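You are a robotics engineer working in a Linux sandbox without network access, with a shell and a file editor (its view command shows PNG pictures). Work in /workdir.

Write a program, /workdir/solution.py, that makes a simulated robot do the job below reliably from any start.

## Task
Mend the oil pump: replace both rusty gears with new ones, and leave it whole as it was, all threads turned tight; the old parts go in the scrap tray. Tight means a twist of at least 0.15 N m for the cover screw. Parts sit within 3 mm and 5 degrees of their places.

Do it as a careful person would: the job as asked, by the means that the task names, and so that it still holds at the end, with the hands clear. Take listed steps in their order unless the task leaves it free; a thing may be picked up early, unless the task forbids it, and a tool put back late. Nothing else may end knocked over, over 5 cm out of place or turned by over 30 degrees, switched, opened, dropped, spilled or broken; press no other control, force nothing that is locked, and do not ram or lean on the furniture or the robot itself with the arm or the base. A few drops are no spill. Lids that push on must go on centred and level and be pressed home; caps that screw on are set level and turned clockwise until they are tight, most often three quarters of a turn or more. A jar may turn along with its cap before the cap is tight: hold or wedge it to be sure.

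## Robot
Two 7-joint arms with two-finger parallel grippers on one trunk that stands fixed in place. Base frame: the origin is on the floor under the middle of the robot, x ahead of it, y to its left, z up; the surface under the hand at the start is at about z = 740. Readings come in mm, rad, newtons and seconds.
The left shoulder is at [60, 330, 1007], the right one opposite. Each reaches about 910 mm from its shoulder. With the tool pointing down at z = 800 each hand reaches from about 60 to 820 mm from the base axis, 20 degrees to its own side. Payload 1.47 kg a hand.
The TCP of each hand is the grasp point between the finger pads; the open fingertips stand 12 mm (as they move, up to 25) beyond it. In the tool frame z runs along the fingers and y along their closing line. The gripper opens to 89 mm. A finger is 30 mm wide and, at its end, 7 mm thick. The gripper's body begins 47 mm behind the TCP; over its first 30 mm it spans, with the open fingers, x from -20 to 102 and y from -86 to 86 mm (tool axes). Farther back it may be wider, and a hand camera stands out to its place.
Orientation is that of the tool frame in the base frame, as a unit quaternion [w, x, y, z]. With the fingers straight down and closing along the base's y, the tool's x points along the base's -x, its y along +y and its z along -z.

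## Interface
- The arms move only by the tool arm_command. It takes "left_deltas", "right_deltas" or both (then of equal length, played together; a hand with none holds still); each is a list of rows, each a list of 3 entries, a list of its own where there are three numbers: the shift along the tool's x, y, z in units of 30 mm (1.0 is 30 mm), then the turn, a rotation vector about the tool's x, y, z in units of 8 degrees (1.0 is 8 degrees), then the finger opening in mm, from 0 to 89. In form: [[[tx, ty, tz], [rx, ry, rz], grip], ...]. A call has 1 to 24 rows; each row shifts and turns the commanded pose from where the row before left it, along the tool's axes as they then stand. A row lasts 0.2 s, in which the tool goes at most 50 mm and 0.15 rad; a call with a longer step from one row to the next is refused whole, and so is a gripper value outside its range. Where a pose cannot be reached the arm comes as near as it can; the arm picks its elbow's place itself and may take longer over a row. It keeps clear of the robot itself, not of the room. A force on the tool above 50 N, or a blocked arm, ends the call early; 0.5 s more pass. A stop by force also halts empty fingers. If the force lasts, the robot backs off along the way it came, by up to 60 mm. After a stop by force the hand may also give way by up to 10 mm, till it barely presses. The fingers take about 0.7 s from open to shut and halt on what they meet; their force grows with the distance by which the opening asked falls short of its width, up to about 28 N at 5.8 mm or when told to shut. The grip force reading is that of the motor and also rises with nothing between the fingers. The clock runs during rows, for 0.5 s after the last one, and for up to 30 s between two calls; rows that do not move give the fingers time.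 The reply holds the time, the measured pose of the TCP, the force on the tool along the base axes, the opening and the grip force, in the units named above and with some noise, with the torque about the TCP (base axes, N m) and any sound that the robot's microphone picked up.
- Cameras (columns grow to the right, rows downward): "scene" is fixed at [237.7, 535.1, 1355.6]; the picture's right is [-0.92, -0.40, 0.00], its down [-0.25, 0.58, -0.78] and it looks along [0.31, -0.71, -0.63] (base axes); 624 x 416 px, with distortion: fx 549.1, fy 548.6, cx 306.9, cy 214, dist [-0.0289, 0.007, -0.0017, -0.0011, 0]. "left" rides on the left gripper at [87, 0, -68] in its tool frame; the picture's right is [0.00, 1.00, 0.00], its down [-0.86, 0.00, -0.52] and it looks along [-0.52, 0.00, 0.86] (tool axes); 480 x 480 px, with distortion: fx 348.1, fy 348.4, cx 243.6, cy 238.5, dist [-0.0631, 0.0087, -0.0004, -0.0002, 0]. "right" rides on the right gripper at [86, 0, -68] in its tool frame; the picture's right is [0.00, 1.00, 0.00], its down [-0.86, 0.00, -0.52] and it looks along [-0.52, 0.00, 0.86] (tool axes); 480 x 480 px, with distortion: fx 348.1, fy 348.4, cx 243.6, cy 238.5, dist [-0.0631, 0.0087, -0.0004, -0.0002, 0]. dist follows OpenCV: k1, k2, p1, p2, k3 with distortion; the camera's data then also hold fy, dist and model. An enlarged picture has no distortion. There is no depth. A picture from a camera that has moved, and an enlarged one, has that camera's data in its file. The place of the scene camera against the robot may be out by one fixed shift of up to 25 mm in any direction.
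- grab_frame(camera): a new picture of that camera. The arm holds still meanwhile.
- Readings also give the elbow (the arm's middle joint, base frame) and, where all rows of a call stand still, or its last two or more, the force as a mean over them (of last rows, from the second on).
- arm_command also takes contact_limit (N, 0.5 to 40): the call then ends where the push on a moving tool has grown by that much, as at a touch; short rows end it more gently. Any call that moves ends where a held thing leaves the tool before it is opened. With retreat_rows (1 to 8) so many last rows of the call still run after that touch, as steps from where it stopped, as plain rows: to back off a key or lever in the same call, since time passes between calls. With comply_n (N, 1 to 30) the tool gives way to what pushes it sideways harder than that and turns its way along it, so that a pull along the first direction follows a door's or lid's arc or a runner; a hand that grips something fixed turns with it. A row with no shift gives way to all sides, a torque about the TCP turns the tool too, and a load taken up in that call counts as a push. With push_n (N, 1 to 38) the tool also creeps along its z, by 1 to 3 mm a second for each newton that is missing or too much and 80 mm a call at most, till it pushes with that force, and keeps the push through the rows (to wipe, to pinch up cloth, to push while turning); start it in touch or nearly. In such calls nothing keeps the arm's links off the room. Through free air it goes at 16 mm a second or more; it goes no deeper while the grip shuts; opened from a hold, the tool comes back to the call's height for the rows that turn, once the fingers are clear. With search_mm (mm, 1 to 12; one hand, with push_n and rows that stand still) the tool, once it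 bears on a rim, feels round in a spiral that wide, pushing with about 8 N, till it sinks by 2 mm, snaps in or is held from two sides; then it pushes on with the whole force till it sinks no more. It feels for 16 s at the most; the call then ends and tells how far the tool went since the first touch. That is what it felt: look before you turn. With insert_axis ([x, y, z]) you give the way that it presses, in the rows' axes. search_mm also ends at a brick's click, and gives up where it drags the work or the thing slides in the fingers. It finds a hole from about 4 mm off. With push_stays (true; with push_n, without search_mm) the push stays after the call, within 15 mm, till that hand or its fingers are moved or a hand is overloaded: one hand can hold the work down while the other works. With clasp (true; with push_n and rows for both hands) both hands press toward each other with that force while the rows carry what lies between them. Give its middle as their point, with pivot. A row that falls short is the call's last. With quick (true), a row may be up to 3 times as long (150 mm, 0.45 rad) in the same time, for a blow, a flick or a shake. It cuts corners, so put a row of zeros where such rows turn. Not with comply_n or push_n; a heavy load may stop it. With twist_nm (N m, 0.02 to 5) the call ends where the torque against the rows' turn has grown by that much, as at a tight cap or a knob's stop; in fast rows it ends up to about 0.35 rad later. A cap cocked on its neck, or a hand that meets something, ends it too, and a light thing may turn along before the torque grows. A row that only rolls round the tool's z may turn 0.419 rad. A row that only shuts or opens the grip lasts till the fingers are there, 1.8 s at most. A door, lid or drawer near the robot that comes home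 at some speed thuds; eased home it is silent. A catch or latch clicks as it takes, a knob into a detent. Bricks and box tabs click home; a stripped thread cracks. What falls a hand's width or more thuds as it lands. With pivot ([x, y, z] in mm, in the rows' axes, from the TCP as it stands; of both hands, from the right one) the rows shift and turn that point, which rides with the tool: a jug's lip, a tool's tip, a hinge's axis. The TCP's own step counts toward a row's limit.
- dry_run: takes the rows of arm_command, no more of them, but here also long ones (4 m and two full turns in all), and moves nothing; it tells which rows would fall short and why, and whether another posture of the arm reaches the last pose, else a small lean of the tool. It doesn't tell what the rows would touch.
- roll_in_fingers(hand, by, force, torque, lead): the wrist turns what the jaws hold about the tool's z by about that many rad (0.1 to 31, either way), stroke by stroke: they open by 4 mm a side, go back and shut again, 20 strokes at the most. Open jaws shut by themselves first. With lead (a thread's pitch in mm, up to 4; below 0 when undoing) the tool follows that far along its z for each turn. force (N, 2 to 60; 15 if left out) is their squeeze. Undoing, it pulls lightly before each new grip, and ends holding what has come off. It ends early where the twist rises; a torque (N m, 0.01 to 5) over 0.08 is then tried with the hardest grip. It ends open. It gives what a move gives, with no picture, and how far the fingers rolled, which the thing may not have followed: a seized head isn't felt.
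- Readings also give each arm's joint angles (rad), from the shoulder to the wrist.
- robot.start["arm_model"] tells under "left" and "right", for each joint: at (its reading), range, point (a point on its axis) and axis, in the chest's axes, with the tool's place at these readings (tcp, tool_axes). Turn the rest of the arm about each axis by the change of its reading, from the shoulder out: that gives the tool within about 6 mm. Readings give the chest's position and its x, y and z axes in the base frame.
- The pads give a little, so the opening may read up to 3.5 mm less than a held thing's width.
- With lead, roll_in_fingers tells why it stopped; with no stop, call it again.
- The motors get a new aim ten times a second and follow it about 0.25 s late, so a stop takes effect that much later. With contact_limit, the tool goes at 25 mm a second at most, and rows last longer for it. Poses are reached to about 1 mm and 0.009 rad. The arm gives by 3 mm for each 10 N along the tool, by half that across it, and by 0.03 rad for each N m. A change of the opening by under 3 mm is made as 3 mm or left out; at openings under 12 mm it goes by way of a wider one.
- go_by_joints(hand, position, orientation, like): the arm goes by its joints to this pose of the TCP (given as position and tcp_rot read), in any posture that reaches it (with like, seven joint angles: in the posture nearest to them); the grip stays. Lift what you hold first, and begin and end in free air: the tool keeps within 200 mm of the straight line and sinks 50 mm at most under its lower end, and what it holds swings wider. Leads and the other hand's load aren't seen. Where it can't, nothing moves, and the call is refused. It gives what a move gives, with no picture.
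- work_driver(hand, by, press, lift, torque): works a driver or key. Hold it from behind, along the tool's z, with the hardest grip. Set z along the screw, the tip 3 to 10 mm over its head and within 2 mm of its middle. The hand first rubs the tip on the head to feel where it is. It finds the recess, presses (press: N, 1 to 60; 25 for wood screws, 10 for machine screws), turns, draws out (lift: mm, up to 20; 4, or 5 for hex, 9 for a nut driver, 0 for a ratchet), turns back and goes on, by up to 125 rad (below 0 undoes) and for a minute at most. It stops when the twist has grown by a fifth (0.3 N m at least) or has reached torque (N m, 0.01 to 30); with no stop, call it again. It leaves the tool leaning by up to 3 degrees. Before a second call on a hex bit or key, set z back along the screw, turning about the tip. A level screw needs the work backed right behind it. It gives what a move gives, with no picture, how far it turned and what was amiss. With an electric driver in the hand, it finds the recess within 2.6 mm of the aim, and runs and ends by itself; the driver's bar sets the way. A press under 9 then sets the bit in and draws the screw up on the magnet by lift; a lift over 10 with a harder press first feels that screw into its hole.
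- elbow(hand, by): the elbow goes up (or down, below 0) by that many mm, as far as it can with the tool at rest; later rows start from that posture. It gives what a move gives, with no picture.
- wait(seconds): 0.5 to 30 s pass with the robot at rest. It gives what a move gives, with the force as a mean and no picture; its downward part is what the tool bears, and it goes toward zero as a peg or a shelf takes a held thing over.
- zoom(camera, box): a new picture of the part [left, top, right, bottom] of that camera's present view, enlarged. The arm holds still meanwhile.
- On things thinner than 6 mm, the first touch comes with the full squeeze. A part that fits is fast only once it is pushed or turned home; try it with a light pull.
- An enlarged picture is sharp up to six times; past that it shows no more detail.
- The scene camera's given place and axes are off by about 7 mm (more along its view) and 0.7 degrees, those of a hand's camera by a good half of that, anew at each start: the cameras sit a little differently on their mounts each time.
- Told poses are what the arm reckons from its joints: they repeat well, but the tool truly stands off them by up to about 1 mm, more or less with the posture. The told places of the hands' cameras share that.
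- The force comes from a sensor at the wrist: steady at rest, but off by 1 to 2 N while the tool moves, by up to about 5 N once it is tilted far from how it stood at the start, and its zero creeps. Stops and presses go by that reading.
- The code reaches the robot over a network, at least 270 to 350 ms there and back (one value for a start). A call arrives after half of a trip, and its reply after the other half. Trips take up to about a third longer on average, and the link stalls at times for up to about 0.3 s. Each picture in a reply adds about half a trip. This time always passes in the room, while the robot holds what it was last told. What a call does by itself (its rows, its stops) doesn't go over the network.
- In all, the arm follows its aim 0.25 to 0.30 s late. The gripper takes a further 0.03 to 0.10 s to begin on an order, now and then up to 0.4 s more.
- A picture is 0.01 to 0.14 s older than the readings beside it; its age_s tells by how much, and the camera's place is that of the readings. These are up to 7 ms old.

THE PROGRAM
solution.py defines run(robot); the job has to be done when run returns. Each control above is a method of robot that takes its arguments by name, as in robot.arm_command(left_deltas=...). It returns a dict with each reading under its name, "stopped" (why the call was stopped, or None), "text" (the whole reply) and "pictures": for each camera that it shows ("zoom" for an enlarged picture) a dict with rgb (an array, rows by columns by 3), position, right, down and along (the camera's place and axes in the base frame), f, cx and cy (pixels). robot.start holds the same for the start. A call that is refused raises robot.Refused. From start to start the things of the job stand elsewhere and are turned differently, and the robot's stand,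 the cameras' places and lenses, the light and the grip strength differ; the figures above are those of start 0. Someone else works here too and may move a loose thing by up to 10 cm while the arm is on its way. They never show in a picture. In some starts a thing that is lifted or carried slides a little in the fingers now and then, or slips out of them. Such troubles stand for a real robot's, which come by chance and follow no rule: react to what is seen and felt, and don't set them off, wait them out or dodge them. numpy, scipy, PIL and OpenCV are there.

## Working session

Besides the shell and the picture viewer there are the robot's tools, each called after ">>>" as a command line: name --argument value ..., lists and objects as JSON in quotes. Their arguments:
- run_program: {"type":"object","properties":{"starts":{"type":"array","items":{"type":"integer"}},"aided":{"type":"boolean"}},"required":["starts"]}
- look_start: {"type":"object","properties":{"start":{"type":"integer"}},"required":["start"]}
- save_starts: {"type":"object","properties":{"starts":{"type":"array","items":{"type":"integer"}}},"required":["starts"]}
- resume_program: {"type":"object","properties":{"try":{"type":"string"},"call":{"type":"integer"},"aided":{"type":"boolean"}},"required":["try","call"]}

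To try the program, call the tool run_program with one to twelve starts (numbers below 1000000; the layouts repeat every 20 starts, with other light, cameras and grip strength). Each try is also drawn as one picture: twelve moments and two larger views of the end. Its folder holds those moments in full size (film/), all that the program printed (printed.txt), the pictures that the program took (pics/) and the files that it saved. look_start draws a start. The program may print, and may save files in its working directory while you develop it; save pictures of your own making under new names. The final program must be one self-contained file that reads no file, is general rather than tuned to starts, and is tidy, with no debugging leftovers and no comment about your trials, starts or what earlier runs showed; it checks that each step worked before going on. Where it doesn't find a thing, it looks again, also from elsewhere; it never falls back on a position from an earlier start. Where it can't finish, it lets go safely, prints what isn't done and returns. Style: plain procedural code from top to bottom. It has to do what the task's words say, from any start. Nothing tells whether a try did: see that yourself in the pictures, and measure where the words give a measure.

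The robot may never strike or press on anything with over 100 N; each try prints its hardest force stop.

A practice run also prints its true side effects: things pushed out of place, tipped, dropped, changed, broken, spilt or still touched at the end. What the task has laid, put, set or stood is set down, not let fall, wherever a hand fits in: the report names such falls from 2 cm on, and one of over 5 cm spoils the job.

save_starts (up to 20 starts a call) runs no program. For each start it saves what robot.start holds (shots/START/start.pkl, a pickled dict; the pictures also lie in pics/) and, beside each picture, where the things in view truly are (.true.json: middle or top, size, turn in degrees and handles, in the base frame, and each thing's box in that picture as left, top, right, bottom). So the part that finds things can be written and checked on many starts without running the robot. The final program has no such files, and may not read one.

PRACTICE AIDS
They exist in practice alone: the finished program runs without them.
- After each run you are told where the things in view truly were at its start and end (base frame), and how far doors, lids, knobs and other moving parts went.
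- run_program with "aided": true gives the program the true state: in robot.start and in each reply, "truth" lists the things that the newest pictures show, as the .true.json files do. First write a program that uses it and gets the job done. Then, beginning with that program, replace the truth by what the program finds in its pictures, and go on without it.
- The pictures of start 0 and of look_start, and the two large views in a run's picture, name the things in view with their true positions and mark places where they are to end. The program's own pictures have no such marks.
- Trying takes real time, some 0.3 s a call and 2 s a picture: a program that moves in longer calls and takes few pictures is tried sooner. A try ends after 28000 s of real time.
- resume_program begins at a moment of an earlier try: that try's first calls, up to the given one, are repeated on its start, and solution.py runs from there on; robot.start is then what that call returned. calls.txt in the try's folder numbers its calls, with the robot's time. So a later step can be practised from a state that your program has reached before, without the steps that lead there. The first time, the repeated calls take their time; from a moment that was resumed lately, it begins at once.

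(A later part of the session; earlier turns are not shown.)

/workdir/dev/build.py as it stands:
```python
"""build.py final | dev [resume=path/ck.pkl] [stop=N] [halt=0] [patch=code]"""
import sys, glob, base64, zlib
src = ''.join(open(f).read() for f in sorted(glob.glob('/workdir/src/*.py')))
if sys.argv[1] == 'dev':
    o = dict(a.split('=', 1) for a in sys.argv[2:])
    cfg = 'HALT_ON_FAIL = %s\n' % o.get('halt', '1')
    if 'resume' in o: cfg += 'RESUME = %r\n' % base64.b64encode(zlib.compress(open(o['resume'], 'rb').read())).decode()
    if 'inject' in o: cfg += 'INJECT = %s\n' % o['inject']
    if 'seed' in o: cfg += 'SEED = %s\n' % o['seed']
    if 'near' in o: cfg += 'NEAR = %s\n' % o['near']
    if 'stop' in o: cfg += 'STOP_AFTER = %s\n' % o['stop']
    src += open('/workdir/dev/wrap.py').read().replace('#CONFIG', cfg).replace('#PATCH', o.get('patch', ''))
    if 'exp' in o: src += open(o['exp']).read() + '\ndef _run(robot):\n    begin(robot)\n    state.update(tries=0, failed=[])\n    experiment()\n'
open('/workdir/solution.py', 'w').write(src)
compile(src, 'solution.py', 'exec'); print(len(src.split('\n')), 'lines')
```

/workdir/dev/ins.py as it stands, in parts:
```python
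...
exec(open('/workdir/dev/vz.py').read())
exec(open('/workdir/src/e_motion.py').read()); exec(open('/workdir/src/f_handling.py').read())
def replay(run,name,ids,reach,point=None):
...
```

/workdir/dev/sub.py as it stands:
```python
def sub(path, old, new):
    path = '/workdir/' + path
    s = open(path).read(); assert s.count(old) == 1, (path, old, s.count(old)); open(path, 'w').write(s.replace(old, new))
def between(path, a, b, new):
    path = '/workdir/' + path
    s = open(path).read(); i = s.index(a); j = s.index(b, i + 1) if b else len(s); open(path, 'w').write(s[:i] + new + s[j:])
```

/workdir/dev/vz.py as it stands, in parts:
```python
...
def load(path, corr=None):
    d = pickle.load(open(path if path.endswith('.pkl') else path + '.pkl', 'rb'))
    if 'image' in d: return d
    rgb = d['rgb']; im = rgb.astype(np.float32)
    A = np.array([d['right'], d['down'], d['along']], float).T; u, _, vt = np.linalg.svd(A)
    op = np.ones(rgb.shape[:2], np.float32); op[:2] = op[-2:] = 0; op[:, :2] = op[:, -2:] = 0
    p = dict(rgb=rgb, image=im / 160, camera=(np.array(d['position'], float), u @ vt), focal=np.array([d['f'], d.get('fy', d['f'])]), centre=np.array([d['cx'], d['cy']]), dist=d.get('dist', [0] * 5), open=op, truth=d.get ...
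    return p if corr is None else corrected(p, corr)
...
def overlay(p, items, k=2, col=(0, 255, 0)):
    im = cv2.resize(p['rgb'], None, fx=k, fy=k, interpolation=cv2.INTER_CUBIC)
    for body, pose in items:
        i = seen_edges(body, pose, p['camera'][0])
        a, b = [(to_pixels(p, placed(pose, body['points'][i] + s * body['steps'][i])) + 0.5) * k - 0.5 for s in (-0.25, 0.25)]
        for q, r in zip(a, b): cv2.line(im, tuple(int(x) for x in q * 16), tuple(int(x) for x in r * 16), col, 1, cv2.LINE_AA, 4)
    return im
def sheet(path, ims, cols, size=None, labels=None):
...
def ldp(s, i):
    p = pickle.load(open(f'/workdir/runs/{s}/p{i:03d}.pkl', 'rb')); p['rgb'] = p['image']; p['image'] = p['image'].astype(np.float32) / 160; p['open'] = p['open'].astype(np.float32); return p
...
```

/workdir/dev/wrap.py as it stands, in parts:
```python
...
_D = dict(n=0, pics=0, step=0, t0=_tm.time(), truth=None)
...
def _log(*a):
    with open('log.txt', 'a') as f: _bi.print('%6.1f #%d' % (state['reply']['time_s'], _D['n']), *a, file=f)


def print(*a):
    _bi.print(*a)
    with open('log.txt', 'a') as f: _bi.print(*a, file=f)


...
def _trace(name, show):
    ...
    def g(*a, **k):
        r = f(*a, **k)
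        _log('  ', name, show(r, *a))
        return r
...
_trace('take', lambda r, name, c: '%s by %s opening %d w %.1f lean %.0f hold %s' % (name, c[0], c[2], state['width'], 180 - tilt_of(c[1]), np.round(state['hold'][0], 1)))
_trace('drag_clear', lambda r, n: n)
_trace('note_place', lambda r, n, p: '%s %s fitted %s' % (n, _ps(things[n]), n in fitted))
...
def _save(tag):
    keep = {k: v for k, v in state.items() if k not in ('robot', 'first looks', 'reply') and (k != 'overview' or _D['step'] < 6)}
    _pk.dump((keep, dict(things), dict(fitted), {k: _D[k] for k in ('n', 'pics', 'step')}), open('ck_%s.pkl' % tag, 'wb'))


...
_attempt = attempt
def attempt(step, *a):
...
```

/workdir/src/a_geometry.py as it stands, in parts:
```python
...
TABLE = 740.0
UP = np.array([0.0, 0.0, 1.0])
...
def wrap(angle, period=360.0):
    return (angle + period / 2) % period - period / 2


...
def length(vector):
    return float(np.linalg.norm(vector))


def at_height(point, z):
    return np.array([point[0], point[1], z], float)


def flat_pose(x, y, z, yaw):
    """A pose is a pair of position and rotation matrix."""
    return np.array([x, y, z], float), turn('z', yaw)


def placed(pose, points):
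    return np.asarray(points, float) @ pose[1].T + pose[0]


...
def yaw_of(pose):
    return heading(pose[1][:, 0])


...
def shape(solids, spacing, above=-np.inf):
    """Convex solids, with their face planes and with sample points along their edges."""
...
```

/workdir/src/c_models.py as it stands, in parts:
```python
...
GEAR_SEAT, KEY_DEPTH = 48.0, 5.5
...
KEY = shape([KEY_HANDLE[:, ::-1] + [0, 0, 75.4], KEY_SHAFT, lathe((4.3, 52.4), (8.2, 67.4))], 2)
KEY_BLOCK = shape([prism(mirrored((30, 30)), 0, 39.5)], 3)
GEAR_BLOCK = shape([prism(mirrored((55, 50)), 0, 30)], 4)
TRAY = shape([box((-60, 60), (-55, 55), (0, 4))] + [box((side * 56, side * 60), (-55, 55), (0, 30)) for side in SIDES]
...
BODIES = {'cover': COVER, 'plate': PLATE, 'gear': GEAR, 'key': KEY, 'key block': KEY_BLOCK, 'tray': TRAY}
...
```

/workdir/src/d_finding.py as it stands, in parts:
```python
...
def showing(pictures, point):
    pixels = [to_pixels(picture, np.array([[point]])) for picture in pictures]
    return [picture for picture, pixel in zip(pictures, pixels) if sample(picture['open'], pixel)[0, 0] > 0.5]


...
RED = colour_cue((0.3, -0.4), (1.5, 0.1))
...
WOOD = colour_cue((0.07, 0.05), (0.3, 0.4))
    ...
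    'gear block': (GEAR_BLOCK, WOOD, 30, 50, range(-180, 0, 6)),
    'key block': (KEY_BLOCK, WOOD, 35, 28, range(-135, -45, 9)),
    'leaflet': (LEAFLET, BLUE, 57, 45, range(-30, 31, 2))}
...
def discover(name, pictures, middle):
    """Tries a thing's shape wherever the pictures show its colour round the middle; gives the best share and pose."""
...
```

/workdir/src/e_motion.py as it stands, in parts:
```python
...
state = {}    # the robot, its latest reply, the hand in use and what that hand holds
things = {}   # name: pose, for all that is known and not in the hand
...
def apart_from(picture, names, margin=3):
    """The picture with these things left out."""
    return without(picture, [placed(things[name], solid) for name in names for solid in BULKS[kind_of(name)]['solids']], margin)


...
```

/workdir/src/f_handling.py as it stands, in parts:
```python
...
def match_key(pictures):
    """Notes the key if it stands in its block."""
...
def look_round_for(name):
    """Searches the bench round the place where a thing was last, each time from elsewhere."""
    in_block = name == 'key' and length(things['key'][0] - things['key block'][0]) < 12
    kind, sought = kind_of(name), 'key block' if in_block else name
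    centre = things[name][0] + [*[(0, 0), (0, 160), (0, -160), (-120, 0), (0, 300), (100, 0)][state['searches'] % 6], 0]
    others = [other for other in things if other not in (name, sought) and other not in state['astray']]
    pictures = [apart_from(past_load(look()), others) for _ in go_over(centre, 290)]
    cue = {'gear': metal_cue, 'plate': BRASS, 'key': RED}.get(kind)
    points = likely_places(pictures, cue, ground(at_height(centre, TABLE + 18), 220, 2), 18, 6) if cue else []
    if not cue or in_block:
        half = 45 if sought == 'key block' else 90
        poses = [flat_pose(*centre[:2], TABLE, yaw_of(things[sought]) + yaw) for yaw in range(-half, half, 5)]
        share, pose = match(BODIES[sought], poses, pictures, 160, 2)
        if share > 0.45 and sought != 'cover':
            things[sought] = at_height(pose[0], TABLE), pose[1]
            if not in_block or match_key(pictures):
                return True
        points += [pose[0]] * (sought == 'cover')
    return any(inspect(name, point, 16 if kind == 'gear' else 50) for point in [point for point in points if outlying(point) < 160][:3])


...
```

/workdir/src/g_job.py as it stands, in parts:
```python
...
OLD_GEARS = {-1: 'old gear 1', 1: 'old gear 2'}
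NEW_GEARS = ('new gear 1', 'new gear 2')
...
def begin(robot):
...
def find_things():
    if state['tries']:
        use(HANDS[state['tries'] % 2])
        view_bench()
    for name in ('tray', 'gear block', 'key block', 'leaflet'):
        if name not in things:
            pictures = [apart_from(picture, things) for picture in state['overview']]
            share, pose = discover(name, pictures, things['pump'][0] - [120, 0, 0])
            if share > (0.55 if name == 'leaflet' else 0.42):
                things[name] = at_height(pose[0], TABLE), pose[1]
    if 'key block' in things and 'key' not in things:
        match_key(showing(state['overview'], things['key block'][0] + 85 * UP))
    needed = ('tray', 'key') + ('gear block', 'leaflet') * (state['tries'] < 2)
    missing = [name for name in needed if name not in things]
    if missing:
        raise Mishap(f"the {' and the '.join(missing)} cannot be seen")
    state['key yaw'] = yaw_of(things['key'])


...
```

```bash
cd /workdir && cat > dev/x10.py <<'E'
def dropping(step, *a):
    _log('== step', _D['step'], step.__name__, a, 'real %.0f' % (_tm.time() - _D['t0'])); _save('%02d' % _D['step']); _D['step'] += 1
    _D['armed'] = True
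    ok = _attempt(step, *a); fired = not _D['armed']; _D['armed'] = False
    print('RESULT', step.__name__, a, ok, 'dropped' if fired else 'no drop')
    if not ok:
        state['astray'].clear(); state['searches'] = 0; _attempt(empty_hand)
    return ok


def experiment():
    for s in [(find_pump,), (calibrate, False), (calibrate, True), (find_things,)] + [(find_new_gear, n) for n in NEW_GEARS] + [(stand_new_gear, n) for n in NEW_GEARS]:
        attempt(*s)
    for s in [(take_key,), (undo_screw, -1), (undo_screw, 1), (stow_key,), (take_cover_off,)]:
        attempt(*s)
    plate = dropping(lay_aside, 'plate')
    attempt(note_old_gears)
    dropping(scrap, OLD_GEARS[-1]); dropping(scrap, OLD_GEARS[1])
    dropping(fit_gear, NEW_GEARS[0]); dropping(fit_gear, NEW_GEARS[1])
    plate and dropping(fit_lid, 'plate') and dropping(lay_aside, 'plate') and dropping(fit_lid, 'plate')
E
sed -i "s/^_trace('drag_clear', lambda r, n: n)/_trace('drag_clear', lambda r, n: n)\n_trace('measure_loose', lambda r, n, *a: '%s %s' % (n, r) if not r else '')/" dev/wrap.py
sed -i "s/        _log('  ', name, show(r, \*a))/        if show(r, *a): _log('  ', name, show(r, *a))/" dev/wrap.py
python3 - <<'E'
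import re
s=open('/workdir/dev/wrap.py').read()
s=s.replace("""        raise""","""        raise""")
print(s.count("Setback"))
E
python3 dev/ins.py 034_start91 'new gear 2' 17 18 16; python3 dev/build.py dev near=0.3 seed=5 exp=dev/x10.py
```

```text
0
1937 lines
Traceback (most recent call last):
  File "/workdir/dev/ins.py", line 23, in <module>
    ps,ok=replay(sys.argv[1],sys.argv[2],[int(a) for a in sys.argv[3:5]],int(sys.argv[5]) if len(sys.argv)>5 else 80)
          ~~~~~~^^^^^^^^^^^^^^^^^^^^^^^^^^^^^^^^^^^^^^^^^^^^^^^^^^^^^^^^^^^^^^^^^^^^^^^^^^^^^^^^^^^^^^^^^^^^^^^^^^^^^
  File "/workdir/dev/ins.py", line 15, in replay
    t=time.time(); ok=inspect(name,ps[0]['tool'][0] if point is None else point,reach); kind=kind_of(name)
                      ~~~~~~~^^^^^^^^^^^^^^^^^^^^^^^^^^^^^^^^^^^^^^^^^^^^^^^^^^^^^^^^^
  File "<string>", line 128, in inspect
KeyError: 'tries'
```

>>> run_program --starts '[92,93,94,97]' --aided true

```text
start 92: the program ran to its end; ended at 1717 s after 703 calls; force stops 0; side effects: none; picture: runs/035_start92/film.png
truly, at the start (base frame, mm): new gear middle [584.0, 78.0, 764.0], turned 119.0 degrees; new gear middle [579.0, 9.0, 764.0], turned -105.0 degrees; wear plate middle [500.0, 80.0, 799.0], turned -90.0 degrees; pump cover middle [500.0, 80.0, 817.0], turned -90.0 degrees; cover screw middle [500.0, 124.0, 806.0], turned -90.0 degrees; cover screw middle [500.0, 36.0, 806.0], turned -90.0 degrees; scrap tray top [575.0, 230.0, 744.0], turned -82.0 degrees; hex key middle [353.0, -40.0, 788.0], turned -128.0 degrees; key block middle [353.0, -40.0, 760.0], turned -128.0 degrees; gear block middle [490.0, -95.0, 755.0], turned -90.0 degrees; scrap tray middle [575.0, 230.0, 755.0], turned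 -82.0 degrees; copper bearing shell middle [478.0, 490.0, 760.0], turned 180.0 degrees; silver bearing shell middle [522.0, 490.0, 760.0], turned 180.0 degrees; rod flange nut middle [390.0, 510.0, 746.0], turned -73.0 degrees; shell board middle [500.0, 525.0, 751.0], turned -180.0 degrees
truly, at the end (base frame, mm): new gear middle [500.0, 65.0, 788.0], turned 73.0 degrees; new gear middle [500.0, 95.0, 788.0], turned 162.0 degrees; wear plate middle [500.0, 80.0, 799.0], turned -90.0 degrees; pump cover middle [409.0, 261.0, 755.0], turned -60.0 degrees; cover screw middle [386.0, 300.0, 760.0], turned 118.0 degrees; cover screw middle [430.0, 223.0, 760.0], turned 178.0 degrees; rusty gear middle [589.0, 257.0, 768.0], turned 93.0 degrees; rusty gear middle [567.0, 230.0, 765.0], turned -74.0 degrees; scrap tray top [575.0, 230.0, 744.0], turned -82.0 degrees; hex key middle [353.0, -41.0, 788.0], turned -128.0 degrees; scrap tray middle [575.0, 230.0, 755.0], turned -82.0 degrees; gear block middle [490.0, -95.0, 755.0], turned -90.0 degrees; key block middle [353.0, -41.0, 760.0], turned -128.0 degrees; leaflet middle [795.0, 9.0, 873.0], turned -84.0 degrees; copper bearing shell middle [478.0, 490.0, 760.0], turned 180.0 degrees; silver bearing shell middle [522.0, 490.0, 760.0], turned 180.0 degrees
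Setback: the plate has left the fingers.
RESULT lay_aside ('plate',) True dropped
Setback: the old gear 1 has left the fingers.
Setback: the old gear 1 is not to be seen.
RESULT scrap ('old gear 1',) True dropped
Setback: the old gear 2 has left the fingers.
Setback: the old gear 2 is not to be seen.
Setback: the old gear 2 is not to be seen.
RESULT scrap ('old gear 2',) True dropped
Setback: the new gear 1 has left the fingers.
RESULT fit_gear ('new gear 1',) True dropped
Setback: the new gear 2 has left the fingers.
RESULT fit_gear ('new gear 2',) True dropped
Setback: the plate has left the fingers.
RESULT fit_lid ('plate',) True dropped
Setback: the plate has left the fingers.
RESULT lay_aside ('plate',) True dropped
Setback: the plate has left the fingers.
RESULT fit_lid ('plate',) True dropped

start 93: the program ran to its end; ended at 2027 s after 861 calls; force stops 0; side effects: none; picture: runs/035_start93/film.png
truly, at the start (base frame, mm): new gear middle [702.0, -276.0, 764.0], turned -156.0 degrees; new gear middle [482.0, -95.0, 758.0], turned 37.0 degrees; wear plate middle [600.0, -70.0, 799.0], turned -90.0 degrees; pump cover middle [600.0, -70.0, 817.0], turned -90.0 degrees; cover screw middle [600.0, -26.0, 806.0], turned -90.0 degrees; cover screw middle [600.0, -114.0, 806.0], turned -90.0 degrees; scrap tray top [533.0, 115.0, 744.0], turned -104.0 degrees; hex key middle [413.0, -312.0, 788.0], turned -89.0 degrees; scrap tray middle [533.0, 115.0, 755.0], turned -104.0 degrees; key block middle [413.0, -312.0, 760.0], turned -89.0 degrees; rod flange nut middle [490.0, 360.0, 746.0], turned -73.0 degrees; copper bearing shell middle [578.0, 340.0, 760.0], turned 180.0 degrees; silver bearing shell middle [622.0, 340.0,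 760.0], turned 180.0 degrees; rod flange nut middle [490.0, 420.0, 746.0], turned -90.0 degrees; shell board middle [600.0, 375.0, 751.0], turned -180.0 degrees; gear block middle [590.0, -245.0, 755.0], turned -90.0 degrees
truly, at the end (base frame, mm): new gear middle [600.0, -55.0, 788.0], turned 162.0 degrees; new gear middle [600.0, -85.0, 788.0], turned 180.0 degrees; wear plate middle [600.0, -70.0, 799.0], turned 90.0 degrees; pump cover middle [467.0, -141.0, 755.0], turned -90.0 degrees; cover screw middle [466.0, -96.0, 760.0], turned 85.0 degrees; cover screw middle [467.0, -185.0, 760.0], turned 151.0 degrees; rusty gear middle [509.0, 95.0, 768.0], turned 78.0 degrees; rusty gear middle [556.0, 135.0, 768.0], turned 60.0 degrees; scrap tray top [533.0, 115.0, 744.0], turned -104.0 degrees; gear block middle [589.0, -248.0, 755.0], turned -92.0 degrees; scrap tray middle [533.0, 115.0, 755.0], turned -104.0 degrees; leaflet middle [841.0, 45.0, 873.0], turned -79.0 degrees; hex key middle [413.0, -312.0, 788.0], turned 91.0 degrees; key block middle [413.0, -312.0, 760.0], turned -89.0 degrees; silver bearing shell middle [622.0, 340.0, 760.0], turned 180.0 degrees; copper bearing shell middle [578.0, 340.0, 760.0], turned 180.0 degrees
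Setback: the plate has left the fingers.
RESULT lay_aside ('plate',) True dropped
Setback: the old gear 1 has left the fingers.
Setback: the old gear 1 is not to be seen.
Setback: the old gear 1 is not to be seen.
RESULT scrap ('old gear 1',) True dropped
Setback: the old gear 2 has left the fingers.
Setback: the old gear 2 is not to be seen.
RESULT scrap ('old gear 2',) True dropped
Setback: the new gear 1 is no longer where it was.
Setback: the new gear 1 has left the fingers.
RESULT fit_gear ('new gear 1',) True dropped
Setback: the new gear 2 has left the fingers.
RESULT fit_gear ('new gear 2',) True dropped
Setback: the plate has left the fingers.
RESULT fit_lid ('plate',) True dropped
Setback: the plate has left the fingers.
RESULT lay_aside ('plate',) True dropped
Setback: the plate has left the fingers.
RESULT fit_lid ('plate',) True dropped

start 94: the program ran to its end; ended at 187 s after 97 calls; force stops 0; side effects: none; picture: runs/035_start94/film.png
truly, at the start (base frame, mm): new gear middle [415.0, 70.0, 764.0], turned 180.0 degrees; new gear middle [604.0, -122.0, 764.0], turned 124.0 degrees; wear plate middle [500.0, 80.0, 799.0], turned -90.0 degrees; pump cover middle [500.0, 80.0, 817.0], turned -90.0 degrees; cover screw middle [500.0, 124.0, 806.0], turned -90.0 degrees; cover screw middle [500.0, 36.0, 806.0], turned -90.0 degrees; scrap tray top [415.0, 251.0, 744.0], turned 33.0 degrees; hex key middle [316.0, -71.0, 788.0], turned -103.0 degrees; gear block middle [490.0, -95.0, 755.0], turned -90.0 degrees; key block middle [316.0, -71.0, 760.0], turned -103.0 degrees; scrap tray middle [415.0, 251.0, 755.0], turned 33.0 degrees; copper bearing shell middle [478.0, 490.0, 760.0], turned 180.0 degrees; rod flange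 nut middle [390.0, 510.0, 746.0], turned -73.0 degrees; silver bearing shell middle [522.0, 490.0, 760.0], turned 180.0 degrees; shell board middle [500.0, 525.0, 751.0], turned -180.0 degrees
truly, at the end (base frame, mm): new gear middle [415.0, 70.0, 764.0], turned 180.0 degrees; new gear middle [604.0, -122.0, 764.0], turned 124.0 degrees; wear plate middle [500.0, 80.0, 799.0], turned -90.0 degrees; pump cover middle [500.0, 80.0, 817.0], turned -90.0 degrees; cover screw middle [500.0, 124.0, 806.0], turned -90.0 degrees; cover screw middle [500.0, 36.0, 806.0], turned -90.0 degrees; scrap tray top [415.0, 251.0, 744.0], turned 33.0 degrees; hex key middle [316.0, -71.0, 788.0], turned -103.0 degrees; scrap tray middle [415.0, 251.0, 755.0], turned 33.0 degrees; key block middle [316.0, -71.0, 760.0], turned -103.0 degrees; gear block middle [490.0, -95.0, 755.0], turned -90.0 degrees
Setback: the key cannot be seen.
Setback: the key cannot be seen.
Setback: the key cannot be seen.
Setback: the key cannot be seen.
Setback: the key cannot be seen.
Setback: the key cannot be seen.
Setback: the key cannot be seen.
Setback: the key cannot be seen.
Setback: the key cannot be seen.
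HALT

start 97: the program ran to its end; ended at 1448 s after 642 calls; force stops 0; side effects: none; picture: runs/035_start97/film.png
truly, at the start (base frame, mm): new gear middle [496.0, -327.0, 764.0], turned -110.0 degrees; new gear middle [419.0, -121.0, 764.0], turned -47.0 degrees; wear plate middle [500.0, -70.0, 799.0], turned -90.0 degrees; pump cover middle [500.0, -70.0, 817.0], turned -90.0 degrees; cover screw middle [500.0, -26.0, 806.0], turned -90.0 degrees; cover screw middle [500.0, -114.0, 806.0], turned -90.0 degrees; scrap tray top [443.0, 136.0, 744.0], turned -118.0 degrees; hex key middle [317.0, -305.0, 788.0], turned -91.0 degrees; gear block middle [490.0, -245.0, 755.0], turned -90.0 degrees; key block middle [317.0, -305.0, 760.0], turned -91.0 degrees; scrap tray middle [443.0, 136.0, 755.0], turned -118.0 degrees; leaflet middle [750.0, -116.0, 873.0], turned -79.0 degrees; copper bearing shell middle [478.0, 340.0, 760.0], turned 180.0 degrees; rod flange nut middle [390.0, 360.0, 746.0], turned -73.0 degrees; silver bearing shell middle [522.0, 340.0, 760.0], turned 180.0 degrees
truly, at the end (base frame, mm): new gear middle [500.0, -55.0, 788.0], turned 18.0 degrees; new gear middle [500.0, -85.0, 788.0], turned 71.0 degrees; wear plate middle [501.0, -70.0, 799.0], turned -90.0 degrees; pump cover middle [362.0, -28.0, 755.0], turned -95.0 degrees; cover screw middle [365.0, 16.0, 760.0], turned 28.0 degrees; cover screw middle [355.0, -72.0, 760.0], turned 85.0 degrees; rusty gear middle [440.0, 167.0, 768.0], turned 3.0 degrees; rusty gear middle [448.0, 107.0, 768.0], turned -121.0 degrees; scrap tray top [444.0, 136.0, 744.0], turned -118.0 degrees; gear block middle [490.0, -247.0, 755.0], turned -89.0 degrees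; scrap tray middle [444.0, 136.0, 755.0], turned -118.0 degrees; leaflet middle [750.0, -116.0, 873.0], turned -79.0 degrees; hex key middle [317.0, -304.0, 788.0], turned 89.0 degrees; key block middle [317.0, -304.0, 760.0], turned -91.0 degrees; rod flange nut middle [390.0, 420.0, 746.0], turned -90.0 degrees; rod flange nut middle [390.0, 360.0, 746.0], turned -73.0 degrees
Setback: the plate has left the fingers.
RESULT lay_aside ('plate',) True dropped
Setback: the old gear 1 has left the fingers.
RESULT scrap ('old gear 1',) True dropped
Setback: the old gear 2 has left the fingers.
RESULT scrap ('old gear 2',) True dropped
Setback: the new gear 1 has left the fingers.
RESULT fit_gear ('new gear 1',) True dropped
Setback: the new gear 2 has left the fingers.
RESULT fit_gear ('new gear 2',) True dropped
Setback: the plate has left the fingers.
RESULT fit_lid ('plate',) True dropped
Setback: the plate has left the fingers.
RESULT lay_aside ('plate',) True dropped
Setback: the plate has left the fingers.
RESULT fit_lid ('plate',) True dropped
```

```bash
cd /workdir; sed -E 's/ +/ /g' runs/035_start94/log.txt | grep -v truth | cut -c1-160 | head -30; cat > /tmp/t1.py <<'E'
exec(open('/workdir/dev/vz.py').read())
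run='035_start94'
ps=[ldp(run,i) for i in (5,6,11,12,13,14)]
th=ldp(run,13)['things']
sheet('/workdir/v/a.png',[overlay(q,[(KEY_BLOCK,th['key block']),(GEAR_BLOCK,th['gear block'])] if 'key block' in th else []) for q in ps],3,440)
E
python3 /tmp/t1.py
```

```text
 0.0 #0 == step 0 find_pump () real 0
 0.0 #0 discover pump PUMP_SHUT pic [None, None] share 0.51 [489.7, 77.0, 744.6] yaw -89.9 tilt 0.0 n 2.2s
 0.0 #0 == step 1 calibrate (False,) real 2
 30.9 #15 camera_error PUMP_SHUT pic [1, 2, 3, 4] share 0.77 [500.0, 80.0, 740.0] yaw -90.1 tilt 0.0 n [10.31, 2.99, -0.21, 3.56, 5.95, 10.18, 0.04, -0.13, 0.12
 39.6 #21 == step 2 calibrate (True,) real 42
 69.3 #35 camera_error PUMP_SHUT pic [7, 8, 9, 10] share 0.71 [499.9, 81.1, 740.0] yaw -90.3 tilt 0.0 n [-0.09, 1.09, -0.18, 2.9, 1.05, 1.16, -0.07, -0.43, 0.43
 78.1 #41 == step 3 find_things () real 82
 78.1 #41 discover tray TRAY pic [11, 12] share 0.75 [413.1, 250.6, 742.6] yaw -147.7 tilt 0.0 n 1.0s
 78.1 #41 discover gear block GEAR_BLOCK pic [5, 6, 12] share 0.70 [489.4, -95.5, 739.8] yaw -90.1 tilt 0.0 n 1.8s
 78.1 #41 discover key block KEY_BLOCK pic [6] share 0.54 [287.9, -63.7, 736.8] yaw -102.6 tilt 0.0 n 0.8s
 78.1 #41 discover leaflet LEAFLET pic [5, 6, 11] share 0.74 [756.2, -26.2, 742.8] yaw 0.2 tilt 0.0 n 4.8s
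 78.1 #41 match_key KEY pic [6] share 0.22 [288.5, -68.7, 745.7] yaw -130.3 tilt 0.0 n 0.2s
Setback: the key cannot be seen.
 97.2 #48 match_key KEY pic [6, 14] share 0.21 [288.6, -70.3, 744.1] yaw -130.1 tilt 0.0 n 0.2s
Setback: the key cannot be seen.
 109.3 #55 match_key KEY pic [6, 14, 16] share 0.20 [282.9, -65.9, 744.6] yaw -115.3 tilt 0.0 n 0.4s
Setback: the key cannot be seen.
 123.6 #62 match_key KEY pic [6, 14, 16, 18] share 0.20 [283.4, -66.2, 745.1] yaw -115.6 tilt 0.0 n 0.3s
Setback: the key cannot be seen.
 136.2 #69 match_key KEY pic [6, 14, 16, 18] share 0.20 [283.4, -66.2, 745.1] yaw -115.6 tilt 0.0 n 0.5s
Setback: the key cannot be seen.
 147.8 #76 match_key KEY pic [6, 14, 16, 18, 22] share 0.19 [283.7, -66.3, 745.4] yaw -115.0 tilt 0.0 n 0.4s
Setback: the key cannot be seen.
 160.2 #83 match_key KEY pic [6, 14, 16, 18, 22] share 0.19 [283.7, -66.3, 745.4] yaw -115.0 tilt 0.0 n 0.3s
Setback: the key cannot be seen.
 172.8 #90 match_key KEY pic [6, 14, 16, 18, 22, 26] share 0.19 [283.7, -66.4, 745.2] yaw -114.3 tilt 0.0 n 0.4s
Setback: the key cannot be seen.
 186.0 #97 match_key KEY pic [6, 14, 16, 18, 22, 26, 28] share 0.19 [283.6, -66.5, 745.0] yaw -114.8 tilt 0.0 n 0.5s
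Setback: the key cannot be seen.
HALT
```

View /workdir/v/a.png

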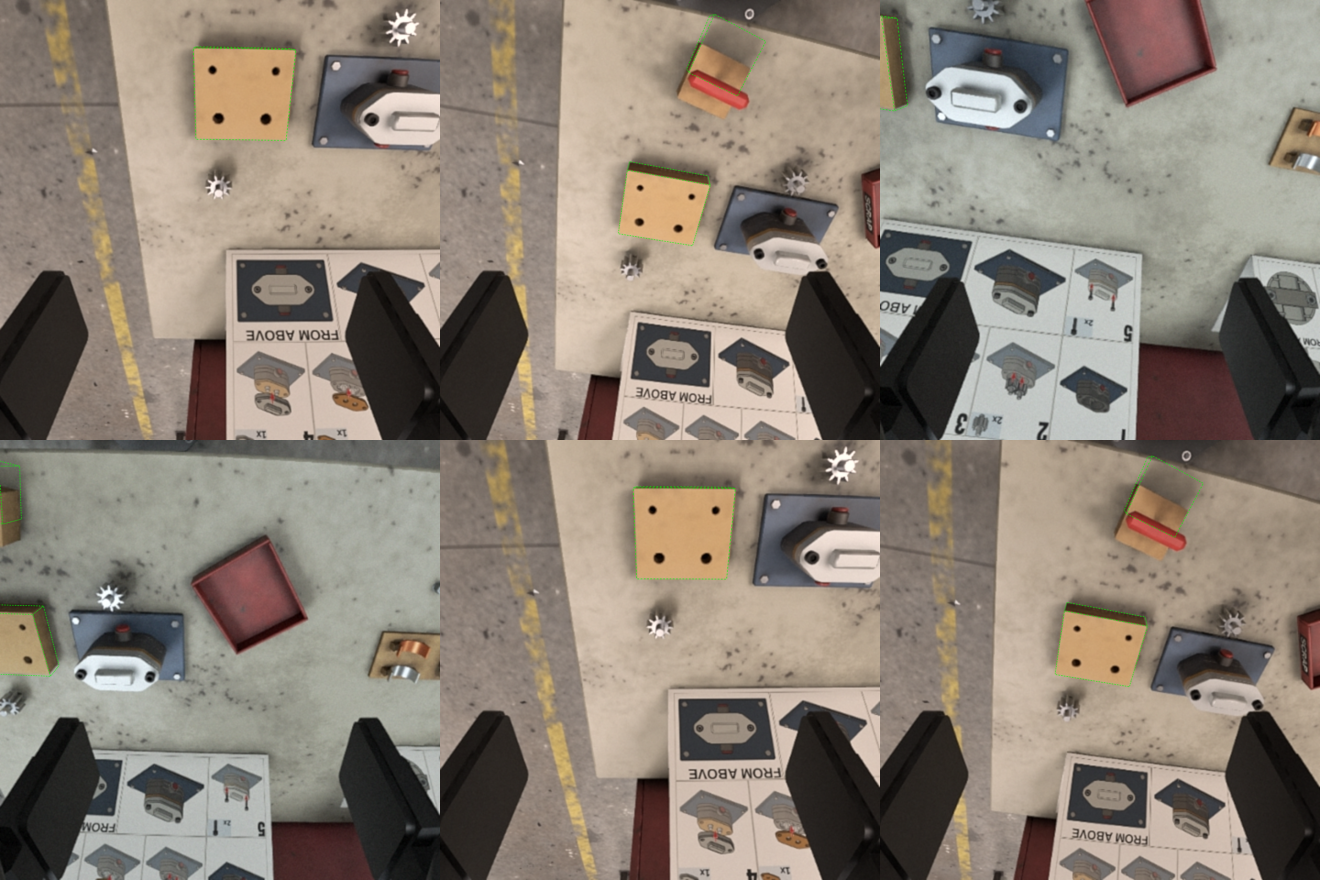

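```bash
cd /workdir && cat > /tmp/e3.py <<'E'
exec(open('/workdir/dev/sub.py').read())
sub('src/c_models.py', "GEAR_BLOCK = shape(", "KEY_IN_BLOCK = shape(KEY_BLOCK['solids'] + [solid + KEY_DEPTH * UP for solid in KEY['solids']], 3)\nGEAR_BLOCK = shape(")
sub('src/d_finding.py', "    'key block': (KEY_BLOCK, WOOD, 35, 28, range(-135, -45, 9)),", "    'key block': (KEY_IN_BLOCK, RED, 85, 20, range(-180, 0, 6)),")
sub('src/g_job.py', """    if 'key block' in things and 'key' not in things:
        match_key(showing(state['overview'], things['key block'][0] + 85 * UP))
""", """    if 'key block' in things and 'key' not in things and not match_key(showing(state['overview'], things['key block'][0] + 85 * UP)):
        del things['key block']
""")
sub('src/f_handling.py', """        half = 45 if sought == 'key block' else 90
        poses = [flat_pose(*centre[:2], TABLE, yaw_of(things[sought]) + yaw) for yaw in range(-half, half, 5)]
        share, pose = match(BODIES[sought], poses, pictures, 160, 2)
""", """        half = 45 if name == 'key block' else 90
        poses = [flat_pose(*centre[:2], TABLE, yaw_of(things[sought]) + yaw) for yaw in range(-half, half, 5)]
        share, pose = match(KEY_IN_BLOCK if in_block else BODIES[name], poses, pictures, 160, 2)
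""")
E
python3 /tmp/e3.py; cat > /tmp/t2.py <<'E'
exec(open('/workdir/dev/vz.py').read())
exec(open('/workdir/src/e_motion.py').read()); exec(open('/workdir/src/f_handling.py').read())
for run in sorted(sum([glob.glob('/workdir/runs/%s*' % a) for a in sys.argv[1:]], [])):
    run=run.split('/')[-1]
    try: ps=[ldp(run,i) for i in (5,6,11,12)]; p=ldp(run,13)
    except Exception as e: continue
    things.clear(); things.update({k:v for k,v in p['things'].items() if k in p['fitted'] or k=='pump'})
    out=[]
    for name,tn,per in (('tray','scrap tray',180),('gear block','gear block',180),('key block','key block',90),('leaflet','leaflet',180)):
        share,pose=discover(name,[apart_from(q,things) for q in ps],things['pump'][0]-[120,0,0]); things[name]=at_height(pose[0],TABLE),pose[1]
        tr=[t for q in ps+[p] for t in q['truth'] or [] if t['name']==tn and 'centre' in t]
        c=placed(pose,[62,127,0]) if name=='leaflet' else pose[0]
        out.append('%.2f e%.0f/%.0f'%(share,length((c-tr[0]['centre'])[:2]),wrap(tr[0]['yaw']+90*(name=='leaflet')-yaw_of(pose),per)) if tr else '%.2f ?'%share)
    _m=match
    def match(*a):
        r=_m(*a); out.append('key %.2f'%r[0]); return r
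    match_key(showing(ps,things['key block'][0]+85*UP)); match=_m
    print(run,' | '.join(out),flush=True)
E
(python3 /tmp/t2.py 029 030 032 > /tmp/o1.txt &  python3 /tmp/t2.py 033 034 035 > /tmp/o2.txt; wait); cat /tmp/o1.txt /tmp/o2.txt
```

```text
029_start24 0.73 e1/0 | 0.86 e1/0 | 0.81 e1/0 | 0.80 e1/0 | key 0.71
029_start28 0.67 e2/0 | 0.81 e0/1 | 0.82 e1/1 | 0.64 e4/0 | key 0.77
029_start30 0.69 e0/1 | 0.83 e1/-0 | 0.83 e1/-1 | 0.73 e3/-0 | key 0.76
029_start33 0.77 e1/-1 | 0.67 e1/0 | 0.74 e1/-0 | 0.76 e1/0 | key 0.78
030_start40 0.64 e1/0 | 0.68 e1/0 | 0.63 e0/0 | 0.68 e0/0 | key 0.60
030_start42 0.76 e1/-1 | 0.87 e1/0 | 0.81 e1/-0 | 0.74 e2/-1 | key 0.81
030_start45 0.77 e1/-0 | 0.82 e0/0 | 0.86 e0/-1 | 0.80 e2/0 | key 0.82
030_start46 0.75 e1/-0 | 0.81 e1/0 | 0.78 e1/-1 | 0.81 e1/-0 | key 0.69
030_start49 0.76 e2/-0 | 0.79 e1/1 | 0.82 e1/0 | 0.74 e4/0 | key 0.86
030_start51 0.67 e0/0 | 0.90 e1/0 | 0.80 e1/0 | 0.76 e4/0 | key 0.71
030_start55 0.74 e1/-0 | 0.84 e2/-0 | 0.73 e2/-1 | 0.74 e1/1 | key 0.70
030_start58 0.75 e1/0 | 0.77 e1/-0 | 0.83 e1/0 | 0.68 e3/-1 | key 0.84
032_start43 0.74 e1/-1 | 0.71 e1/0 | 0.82 e2/-1 | 0.76 e5/0 | key 0.75
032_start52 0.71 e1/-0 | 0.84 e1/-0 | 0.85 e1/0 | 0.78 e1/0 | key 0.86
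032_start54 0.72 e1/1 | 0.83 e0/0 | 0.86 e1/0 | 0.78 e4/0 | key 0.89
032_start56 0.79 e1/-0 | 0.82 e2/-0 | 0.76 e1/1 | 0.79 e1/0 | key 0.72
032_start57 0.76 e0/-0 | 0.84 e0/-0 | 0.77 e1/0 | 0.68 e2/-1 | key 0.76
032_start59 0.71 e0/1 | 0.84 e1/0 | 0.82 e1/0 | 0.83 e0/-0 | key 0.75
032_start60 0.70 e1/0 | 0.66 e1/1 | 0.52 e1/0 | 0.69 e1/0 | key 0.59
032_start75 0.71 e2/-0 | 0.85 e0/0 | 0.80 e0/-0 | 0.75 e4/1 | key 0.72
033_start61 0.76 e1/-0 | 0.87 e1/0 | 0.81 e0/0 | 0.73 e3/-1 | key 0.77
033_start62 0.72 e1/-0 | 0.73 e2/1 | 0.75 e1/0 | 0.75 e3/0 | key 0.75
033_start64 0.71 e0/1 | 0.75 e2/0 | 0.82 e1/0 | 0.81 e1/0 | key 0.70
033_start67 0.71 e1/0 | 0.73 e0/-0 | 0.84 e1/-0 | 0.72 e3/-0 | key 0.81
034_start80 0.67 e0/0 | 0.79 e1/0 | 0.72 e1/-0 | 0.76 e0/0 | key 0.65
034_start81 0.71 e1/-1 | 0.86 e2/0 | 0.85 e1/0 | 0.70 e3/-1 | key 0.80
034_start83 0.70 e0/-0 | 0.78 e0/-0 | 0.82 e0/-0 | 0.77 e1/1 | key 0.75
034_start85 0.77 e1/0 | 0.73 e0/1 | 0.85 e1/-0 | 0.85 e1/1 | key 0.81
034_start86 0.71 e0/-0 | 0.74 e1/0 | 0.71 e0/-1 | 0.77 e0/-0 | key 0.61
034_start88 0.72 e1/0 | 0.87 e1/0 | 0.77 e1/0 | 0.77 e2/0 | key 0.74
034_start89 0.70 e1/-1 | 0.76 e1/0 | 0.80 e1/-0 | 0.70 e2/0 | key 0.84
034_start91 0.75 e1/0 | 0.91 e0/0 | 0.83 e0/0 | 0.76 e3/0 | key 0.75
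035_start92 0.74 e0/-0 | 0.85 e1/-0 | 0.89 e1/0 | 0.77 e2/0 | key 0.90
035_start93 0.77 e1/-0 | 0.85 e1/0 | 0.79 e1/0 | 0.82 e1/1 | key 0.80
035_start94 0.75 e2/1 | 0.70 e1/0 | 0.88 e1/-0 | 0.74 e1/-0 | key 0.87
035_start97 0.70 e1/-0 | 0.82 e1/-0 | 0.80 e2/0 | 0.80 e2/0 | key 0.81
```

>>> save_starts --starts '[200,201,202,203,204,205,206,207,208,209,210,211,212,213,214,215,216,217,218,219]'

```text
shots/200: start.pkl, pics/000_scene.true.json, pics/000_right.true.json, pics/000_left.true.json
shots/201: start.pkl, pics/000_scene.true.json, pics/000_right.true.json, pics/000_left.true.json
shots/202: start.pkl, pics/000_scene.true.json, pics/000_right.true.json, pics/000_left.true.json
shots/203: start.pkl, pics/000_scene.true.json, pics/000_right.true.json, pics/000_left.true.json
shots/204: start.pkl, pics/000_scene.true.json, pics/000_right.true.json, pics/000_left.true.json
shots/205: start.pkl, pics/000_scene.true.json, pics/000_right.true.json, pics/000_left.true.json
shots/206: start.pkl, pics/000_scene.true.json, pics/000_right.true.json, pics/000_left.true.json
shots/207: start.pkl, pics/000_scene.true.json, pics/000_right.true.json, pics/000_left.true.json
shots/208: start.pkl, pics/000_scene.true.json, pics/000_right.true.json, pics/000_left.true.json
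shots/209: start.pkl, pics/000_scene.true.json, pics/000_right.true.json, pics/000_left.true.json
shots/210: start.pkl, pics/000_scene.true.json, pics/000_right.true.json, pics/000_left.true.json
shots/211: start.pkl, pics/000_scene.true.json, pics/000_right.true.json, pics/000_left.true.json
shots/212: start.pkl, pics/000_scene.true.json, pics/000_right.true.json, pics/000_left.true.json
shots/213: start.pkl, pics/000_scene.true.json, pics/000_right.true.json, pics/000_left.true.json
shots/214: start.pkl, pics/000_scene.true.json, pics/000_right.true.json, pics/000_left.true.json
shots/215: start.pkl, pics/000_scene.true.json, pics/000_right.true.json, pics/000_left.true.json
shots/216: start.pkl, pics/000_scene.true.json, pics/000_right.true.json, pics/000_left.true.json
shots/217: start.pkl, pics/000_scene.true.json, pics/000_right.true.json, pics/000_left.true.json
shots/218: start.pkl, pics/000_scene.true.json, pics/000_right.true.json, pics/000_left.true.json
shots/219: start.pkl, pics/000_scene.true.json, pics/000_right.true.json, pics/000_left.true.json
```

>>> save_starts --starts '[220,221,222,223,224,225,226,227,228,229,230,231,232,233,234,235,236,237,238,239]'

```text
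shots/220: start.pkl, pics/000_scene.true.json, pics/000_right.true.json, pics/000_left.true.json
shots/221: start.pkl, pics/000_scene.true.json, pics/000_right.true.json, pics/000_left.true.json
shots/222: start.pkl, pics/000_scene.true.json, pics/000_right.true.json, pics/000_left.true.json
shots/223: start.pkl, pics/000_scene.true.json, pics/000_right.true.json, pics/000_left.true.json
shots/224: start.pkl, pics/000_scene.true.json, pics/000_right.true.json, pics/000_left.true.json
shots/225: start.pkl, pics/000_scene.true.json, pics/000_right.true.json, pics/000_left.true.json
shots/226: start.pkl, pics/000_scene.true.json, pics/000_right.true.json, pics/000_left.true.json
shots/227: start.pkl, pics/000_scene.true.json, pics/000_right.true.json, pics/000_left.true.json
shots/228: start.pkl, pics/000_scene.true.json, pics/000_right.true.json, pics/000_left.true.json
shots/229: start.pkl, pics/000_scene.true.json, pics/000_right.true.json, pics/000_left.true.json
shots/230: start.pkl, pics/000_scene.true.json, pics/000_right.true.json, pics/000_left.true.json
shots/231: start.pkl, pics/000_scene.true.json, pics/000_right.true.json, pics/000_left.true.json
shots/232: start.pkl, pics/000_scene.true.json, pics/000_right.true.json, pics/000_left.true.json
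shots/233: start.pkl, pics/000_scene.true.json, pics/000_right.true.json, pics/000_left.true.json
shots/234: start.pkl, pics/000_scene.true.json, pics/000_right.true.json, pics/000_left.true.json
shots/235: start.pkl, pics/000_scene.true.json, pics/000_right.true.json, pics/000_left.true.json
shots/236: start.pkl, pics/000_scene.true.json, pics/000_right.true.json, pics/000_left.true.json
shots/237: start.pkl, pics/000_scene.true.json, pics/000_right.true.json, pics/000_left.true.json
shots/238: start.pkl, pics/000_scene.true.json, pics/000_right.true.json, pics/000_left.true.json
shots/239: start.pkl, pics/000_scene.true.json, pics/000_right.true.json, pics/000_left.true.json
```

>>> save_starts --starts '[240,241,242,243,244,245,246,247,248,249,250,251,252,253,254,255,256,257,258,259]'

```text
shots/240: start.pkl, pics/000_scene.true.json, pics/000_right.true.json, pics/000_left.true.json
shots/241: start.pkl, pics/000_scene.true.json, pics/000_right.true.json, pics/000_left.true.json
shots/242: start.pkl, pics/000_scene.true.json, pics/000_right.true.json, pics/000_left.true.json
shots/243: start.pkl, pics/000_scene.true.json, pics/000_right.true.json, pics/000_left.true.json
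shots/244: start.pkl, pics/000_scene.true.json, pics/000_right.true.json, pics/000_left.true.json
shots/245: start.pkl, pics/000_scene.true.json, pics/000_right.true.json, pics/000_left.true.json
shots/246: start.pkl, pics/000_scene.true.json, pics/000_right.true.json, pics/000_left.true.json
shots/247: start.pkl, pics/000_scene.true.json, pics/000_right.true.json, pics/000_left.true.json
shots/248: start.pkl, pics/000_scene.true.json, pics/000_right.true.json, pics/000_left.true.json
shots/249: start.pkl, pics/000_scene.true.json, pics/000_right.true.json, pics/000_left.true.json
shots/250: start.pkl, pics/000_scene.true.json, pics/000_right.true.json, pics/000_left.true.json
shots/251: start.pkl, pics/000_scene.true.json, pics/000_right.true.json, pics/000_left.true.json
shots/252: start.pkl, pics/000_scene.true.json, pics/000_right.true.json, pics/000_left.true.json
shots/253: start.pkl, pics/000_scene.true.json, pics/000_right.true.json, pics/000_left.true.json
shots/254: start.pkl, pics/000_scene.true.json, pics/000_right.true.json, pics/000_left.true.json
shots/255: start.pkl, pics/000_scene.true.json, pics/000_right.true.json, pics/000_left.true.json
shots/256: start.pkl, pics/000_scene.true.json, pics/000_right.true.json, pics/000_left.true.json
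shots/257: start.pkl, pics/000_scene.true.json, pics/000_right.true.json, pics/000_left.true.json
shots/258: start.pkl, pics/000_scene.true.json, pics/000_right.true.json, pics/000_left.true.json
shots/259: start.pkl, pics/000_scene.true.json, pics/000_right.true.json, pics/000_left.true.json
```

```bash
cd /workdir; cat > dev/pf.py <<'E'
"""pf.py a b: pump finding on saved starts"""
import sys, glob, pickle, json, types
exec(''.join(open(f).read() for f in sorted(glob.glob('/workdir/src/*.py'))))
_m=match
def match(*a):
    r=_m(*a); L.append(r); return r
for n in range(int(sys.argv[1]),int(sys.argv[2])):
    st=pickle.load(open(f'/workdir/shots/{n}/start.pkl','rb')); begin(types.SimpleNamespace(start=st)); L=[]
    share,pose=discover('pump',state['first looks'],(500,0))
    T=json.load(open(f'/workdir/shots/{n}/pics/000_scene.true.json')); T=T if isinstance(T,list) else T.get('things',T)
    t=[x for x in T if x['name']=='pump cover'][0]; c=np.array(t.get('middle',t.get('centre')))
    wrong=max([s for s,p in L if length((p[0]-c)[:2])>25],default=0)
    print('%d:%.2f/%.2f e%.0f/%.0f'%(n,share,wrong,length((pose[0]-c)[:2]),wrap(yaw_of(pose)+90,180)),end='  ',flush=True)
E
(python3 dev/pf.py 200 230 > /tmp/o1.txt 2>&1 & python3 dev/pf.py 230 260 > /tmp/o2.txt 2>&1; wait); cat /tmp/o1.txt /tmp/o2.txt
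```

```text
200:0.57/0.37 e7/-0  201:0.53/0.38 e2/0  202:0.51/0.33 e3/-0  203:0.51/0.28 e5/0  204:0.54/0.32 e5/-0  205:0.64/0.34 e3/0  206:0.48/0.36 e5/-0  207:0.55/0.41 e3/-1  208:0.47/0.34 e5/0  209:0.50/0.41 e8/-0  210:0.53/0.39 e8/0  211:0.74/0.40 e7/-0  212:0.64/0.42 e2/-0  213:0.66/0.32 e3/-0  214:0.75/0.39 e5/-0  215:0.57/0.31 e3/1  216:0.74/0.44 e3/-0  217:0.52/0.42 e7/0  218:0.53/0.40 e3/0  219:0.50/0.39 e2/1  220:0.42/0.40 e5/1  221:0.53/0.34 e8/0  222:0.48/0.30 e7/-0  223:0.66/0.35 e8/-0  224:0.71/0.36 e6/0  225:0.55/0.38 e2/-0  226:0.59/0.33 e2/-0  227:0.63/0.40 e3/0  228:0.56/0.42 e2/0  229:0.62/0.36 e4/-0  230:0.66/0.46 e1/-0  231:0.55/0.43 e3/-0  232:0.66/0.44 e3/1  233:0.45/0.36 e6/1  234:0.66/0.32 e4/-0  235:0.59/0.31 e5/0  236:0.51/0.33 e5/0  237:0.49/0.38 e4/-0  238:0.52/0.39 e10/-0  239:0.68/0.39 e2/0  240:0.70/0.37 e7/-0  241:0.54/0.33 e5/1  242:0.59/0.35 e5/-0  243:0.52/0.37 e5/-0  244:0.52/0.35 e7/-0  245:0.59/0.38 e5/0  246:0.69/0.34 e7/-0  247:0.58/0.32 e0/-0  248:0.49/0.32 e3/1  249:0.61/0.37 e8/-0  250:0.62/0.38 e5/0  251:0.51/0.43 e6/-0  252:0.65/0.36 e5/-0  253:0.58/0.30 e2/0  254:0.74/0.38 e4/-0  255:0.71/0.32 e6/-0  256:0.54/0.40 e7/-0  257:0.48/0.41 e2/-0  258:0.58/0.34 e2/0  259:0.72/0.36 e3/0  
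```

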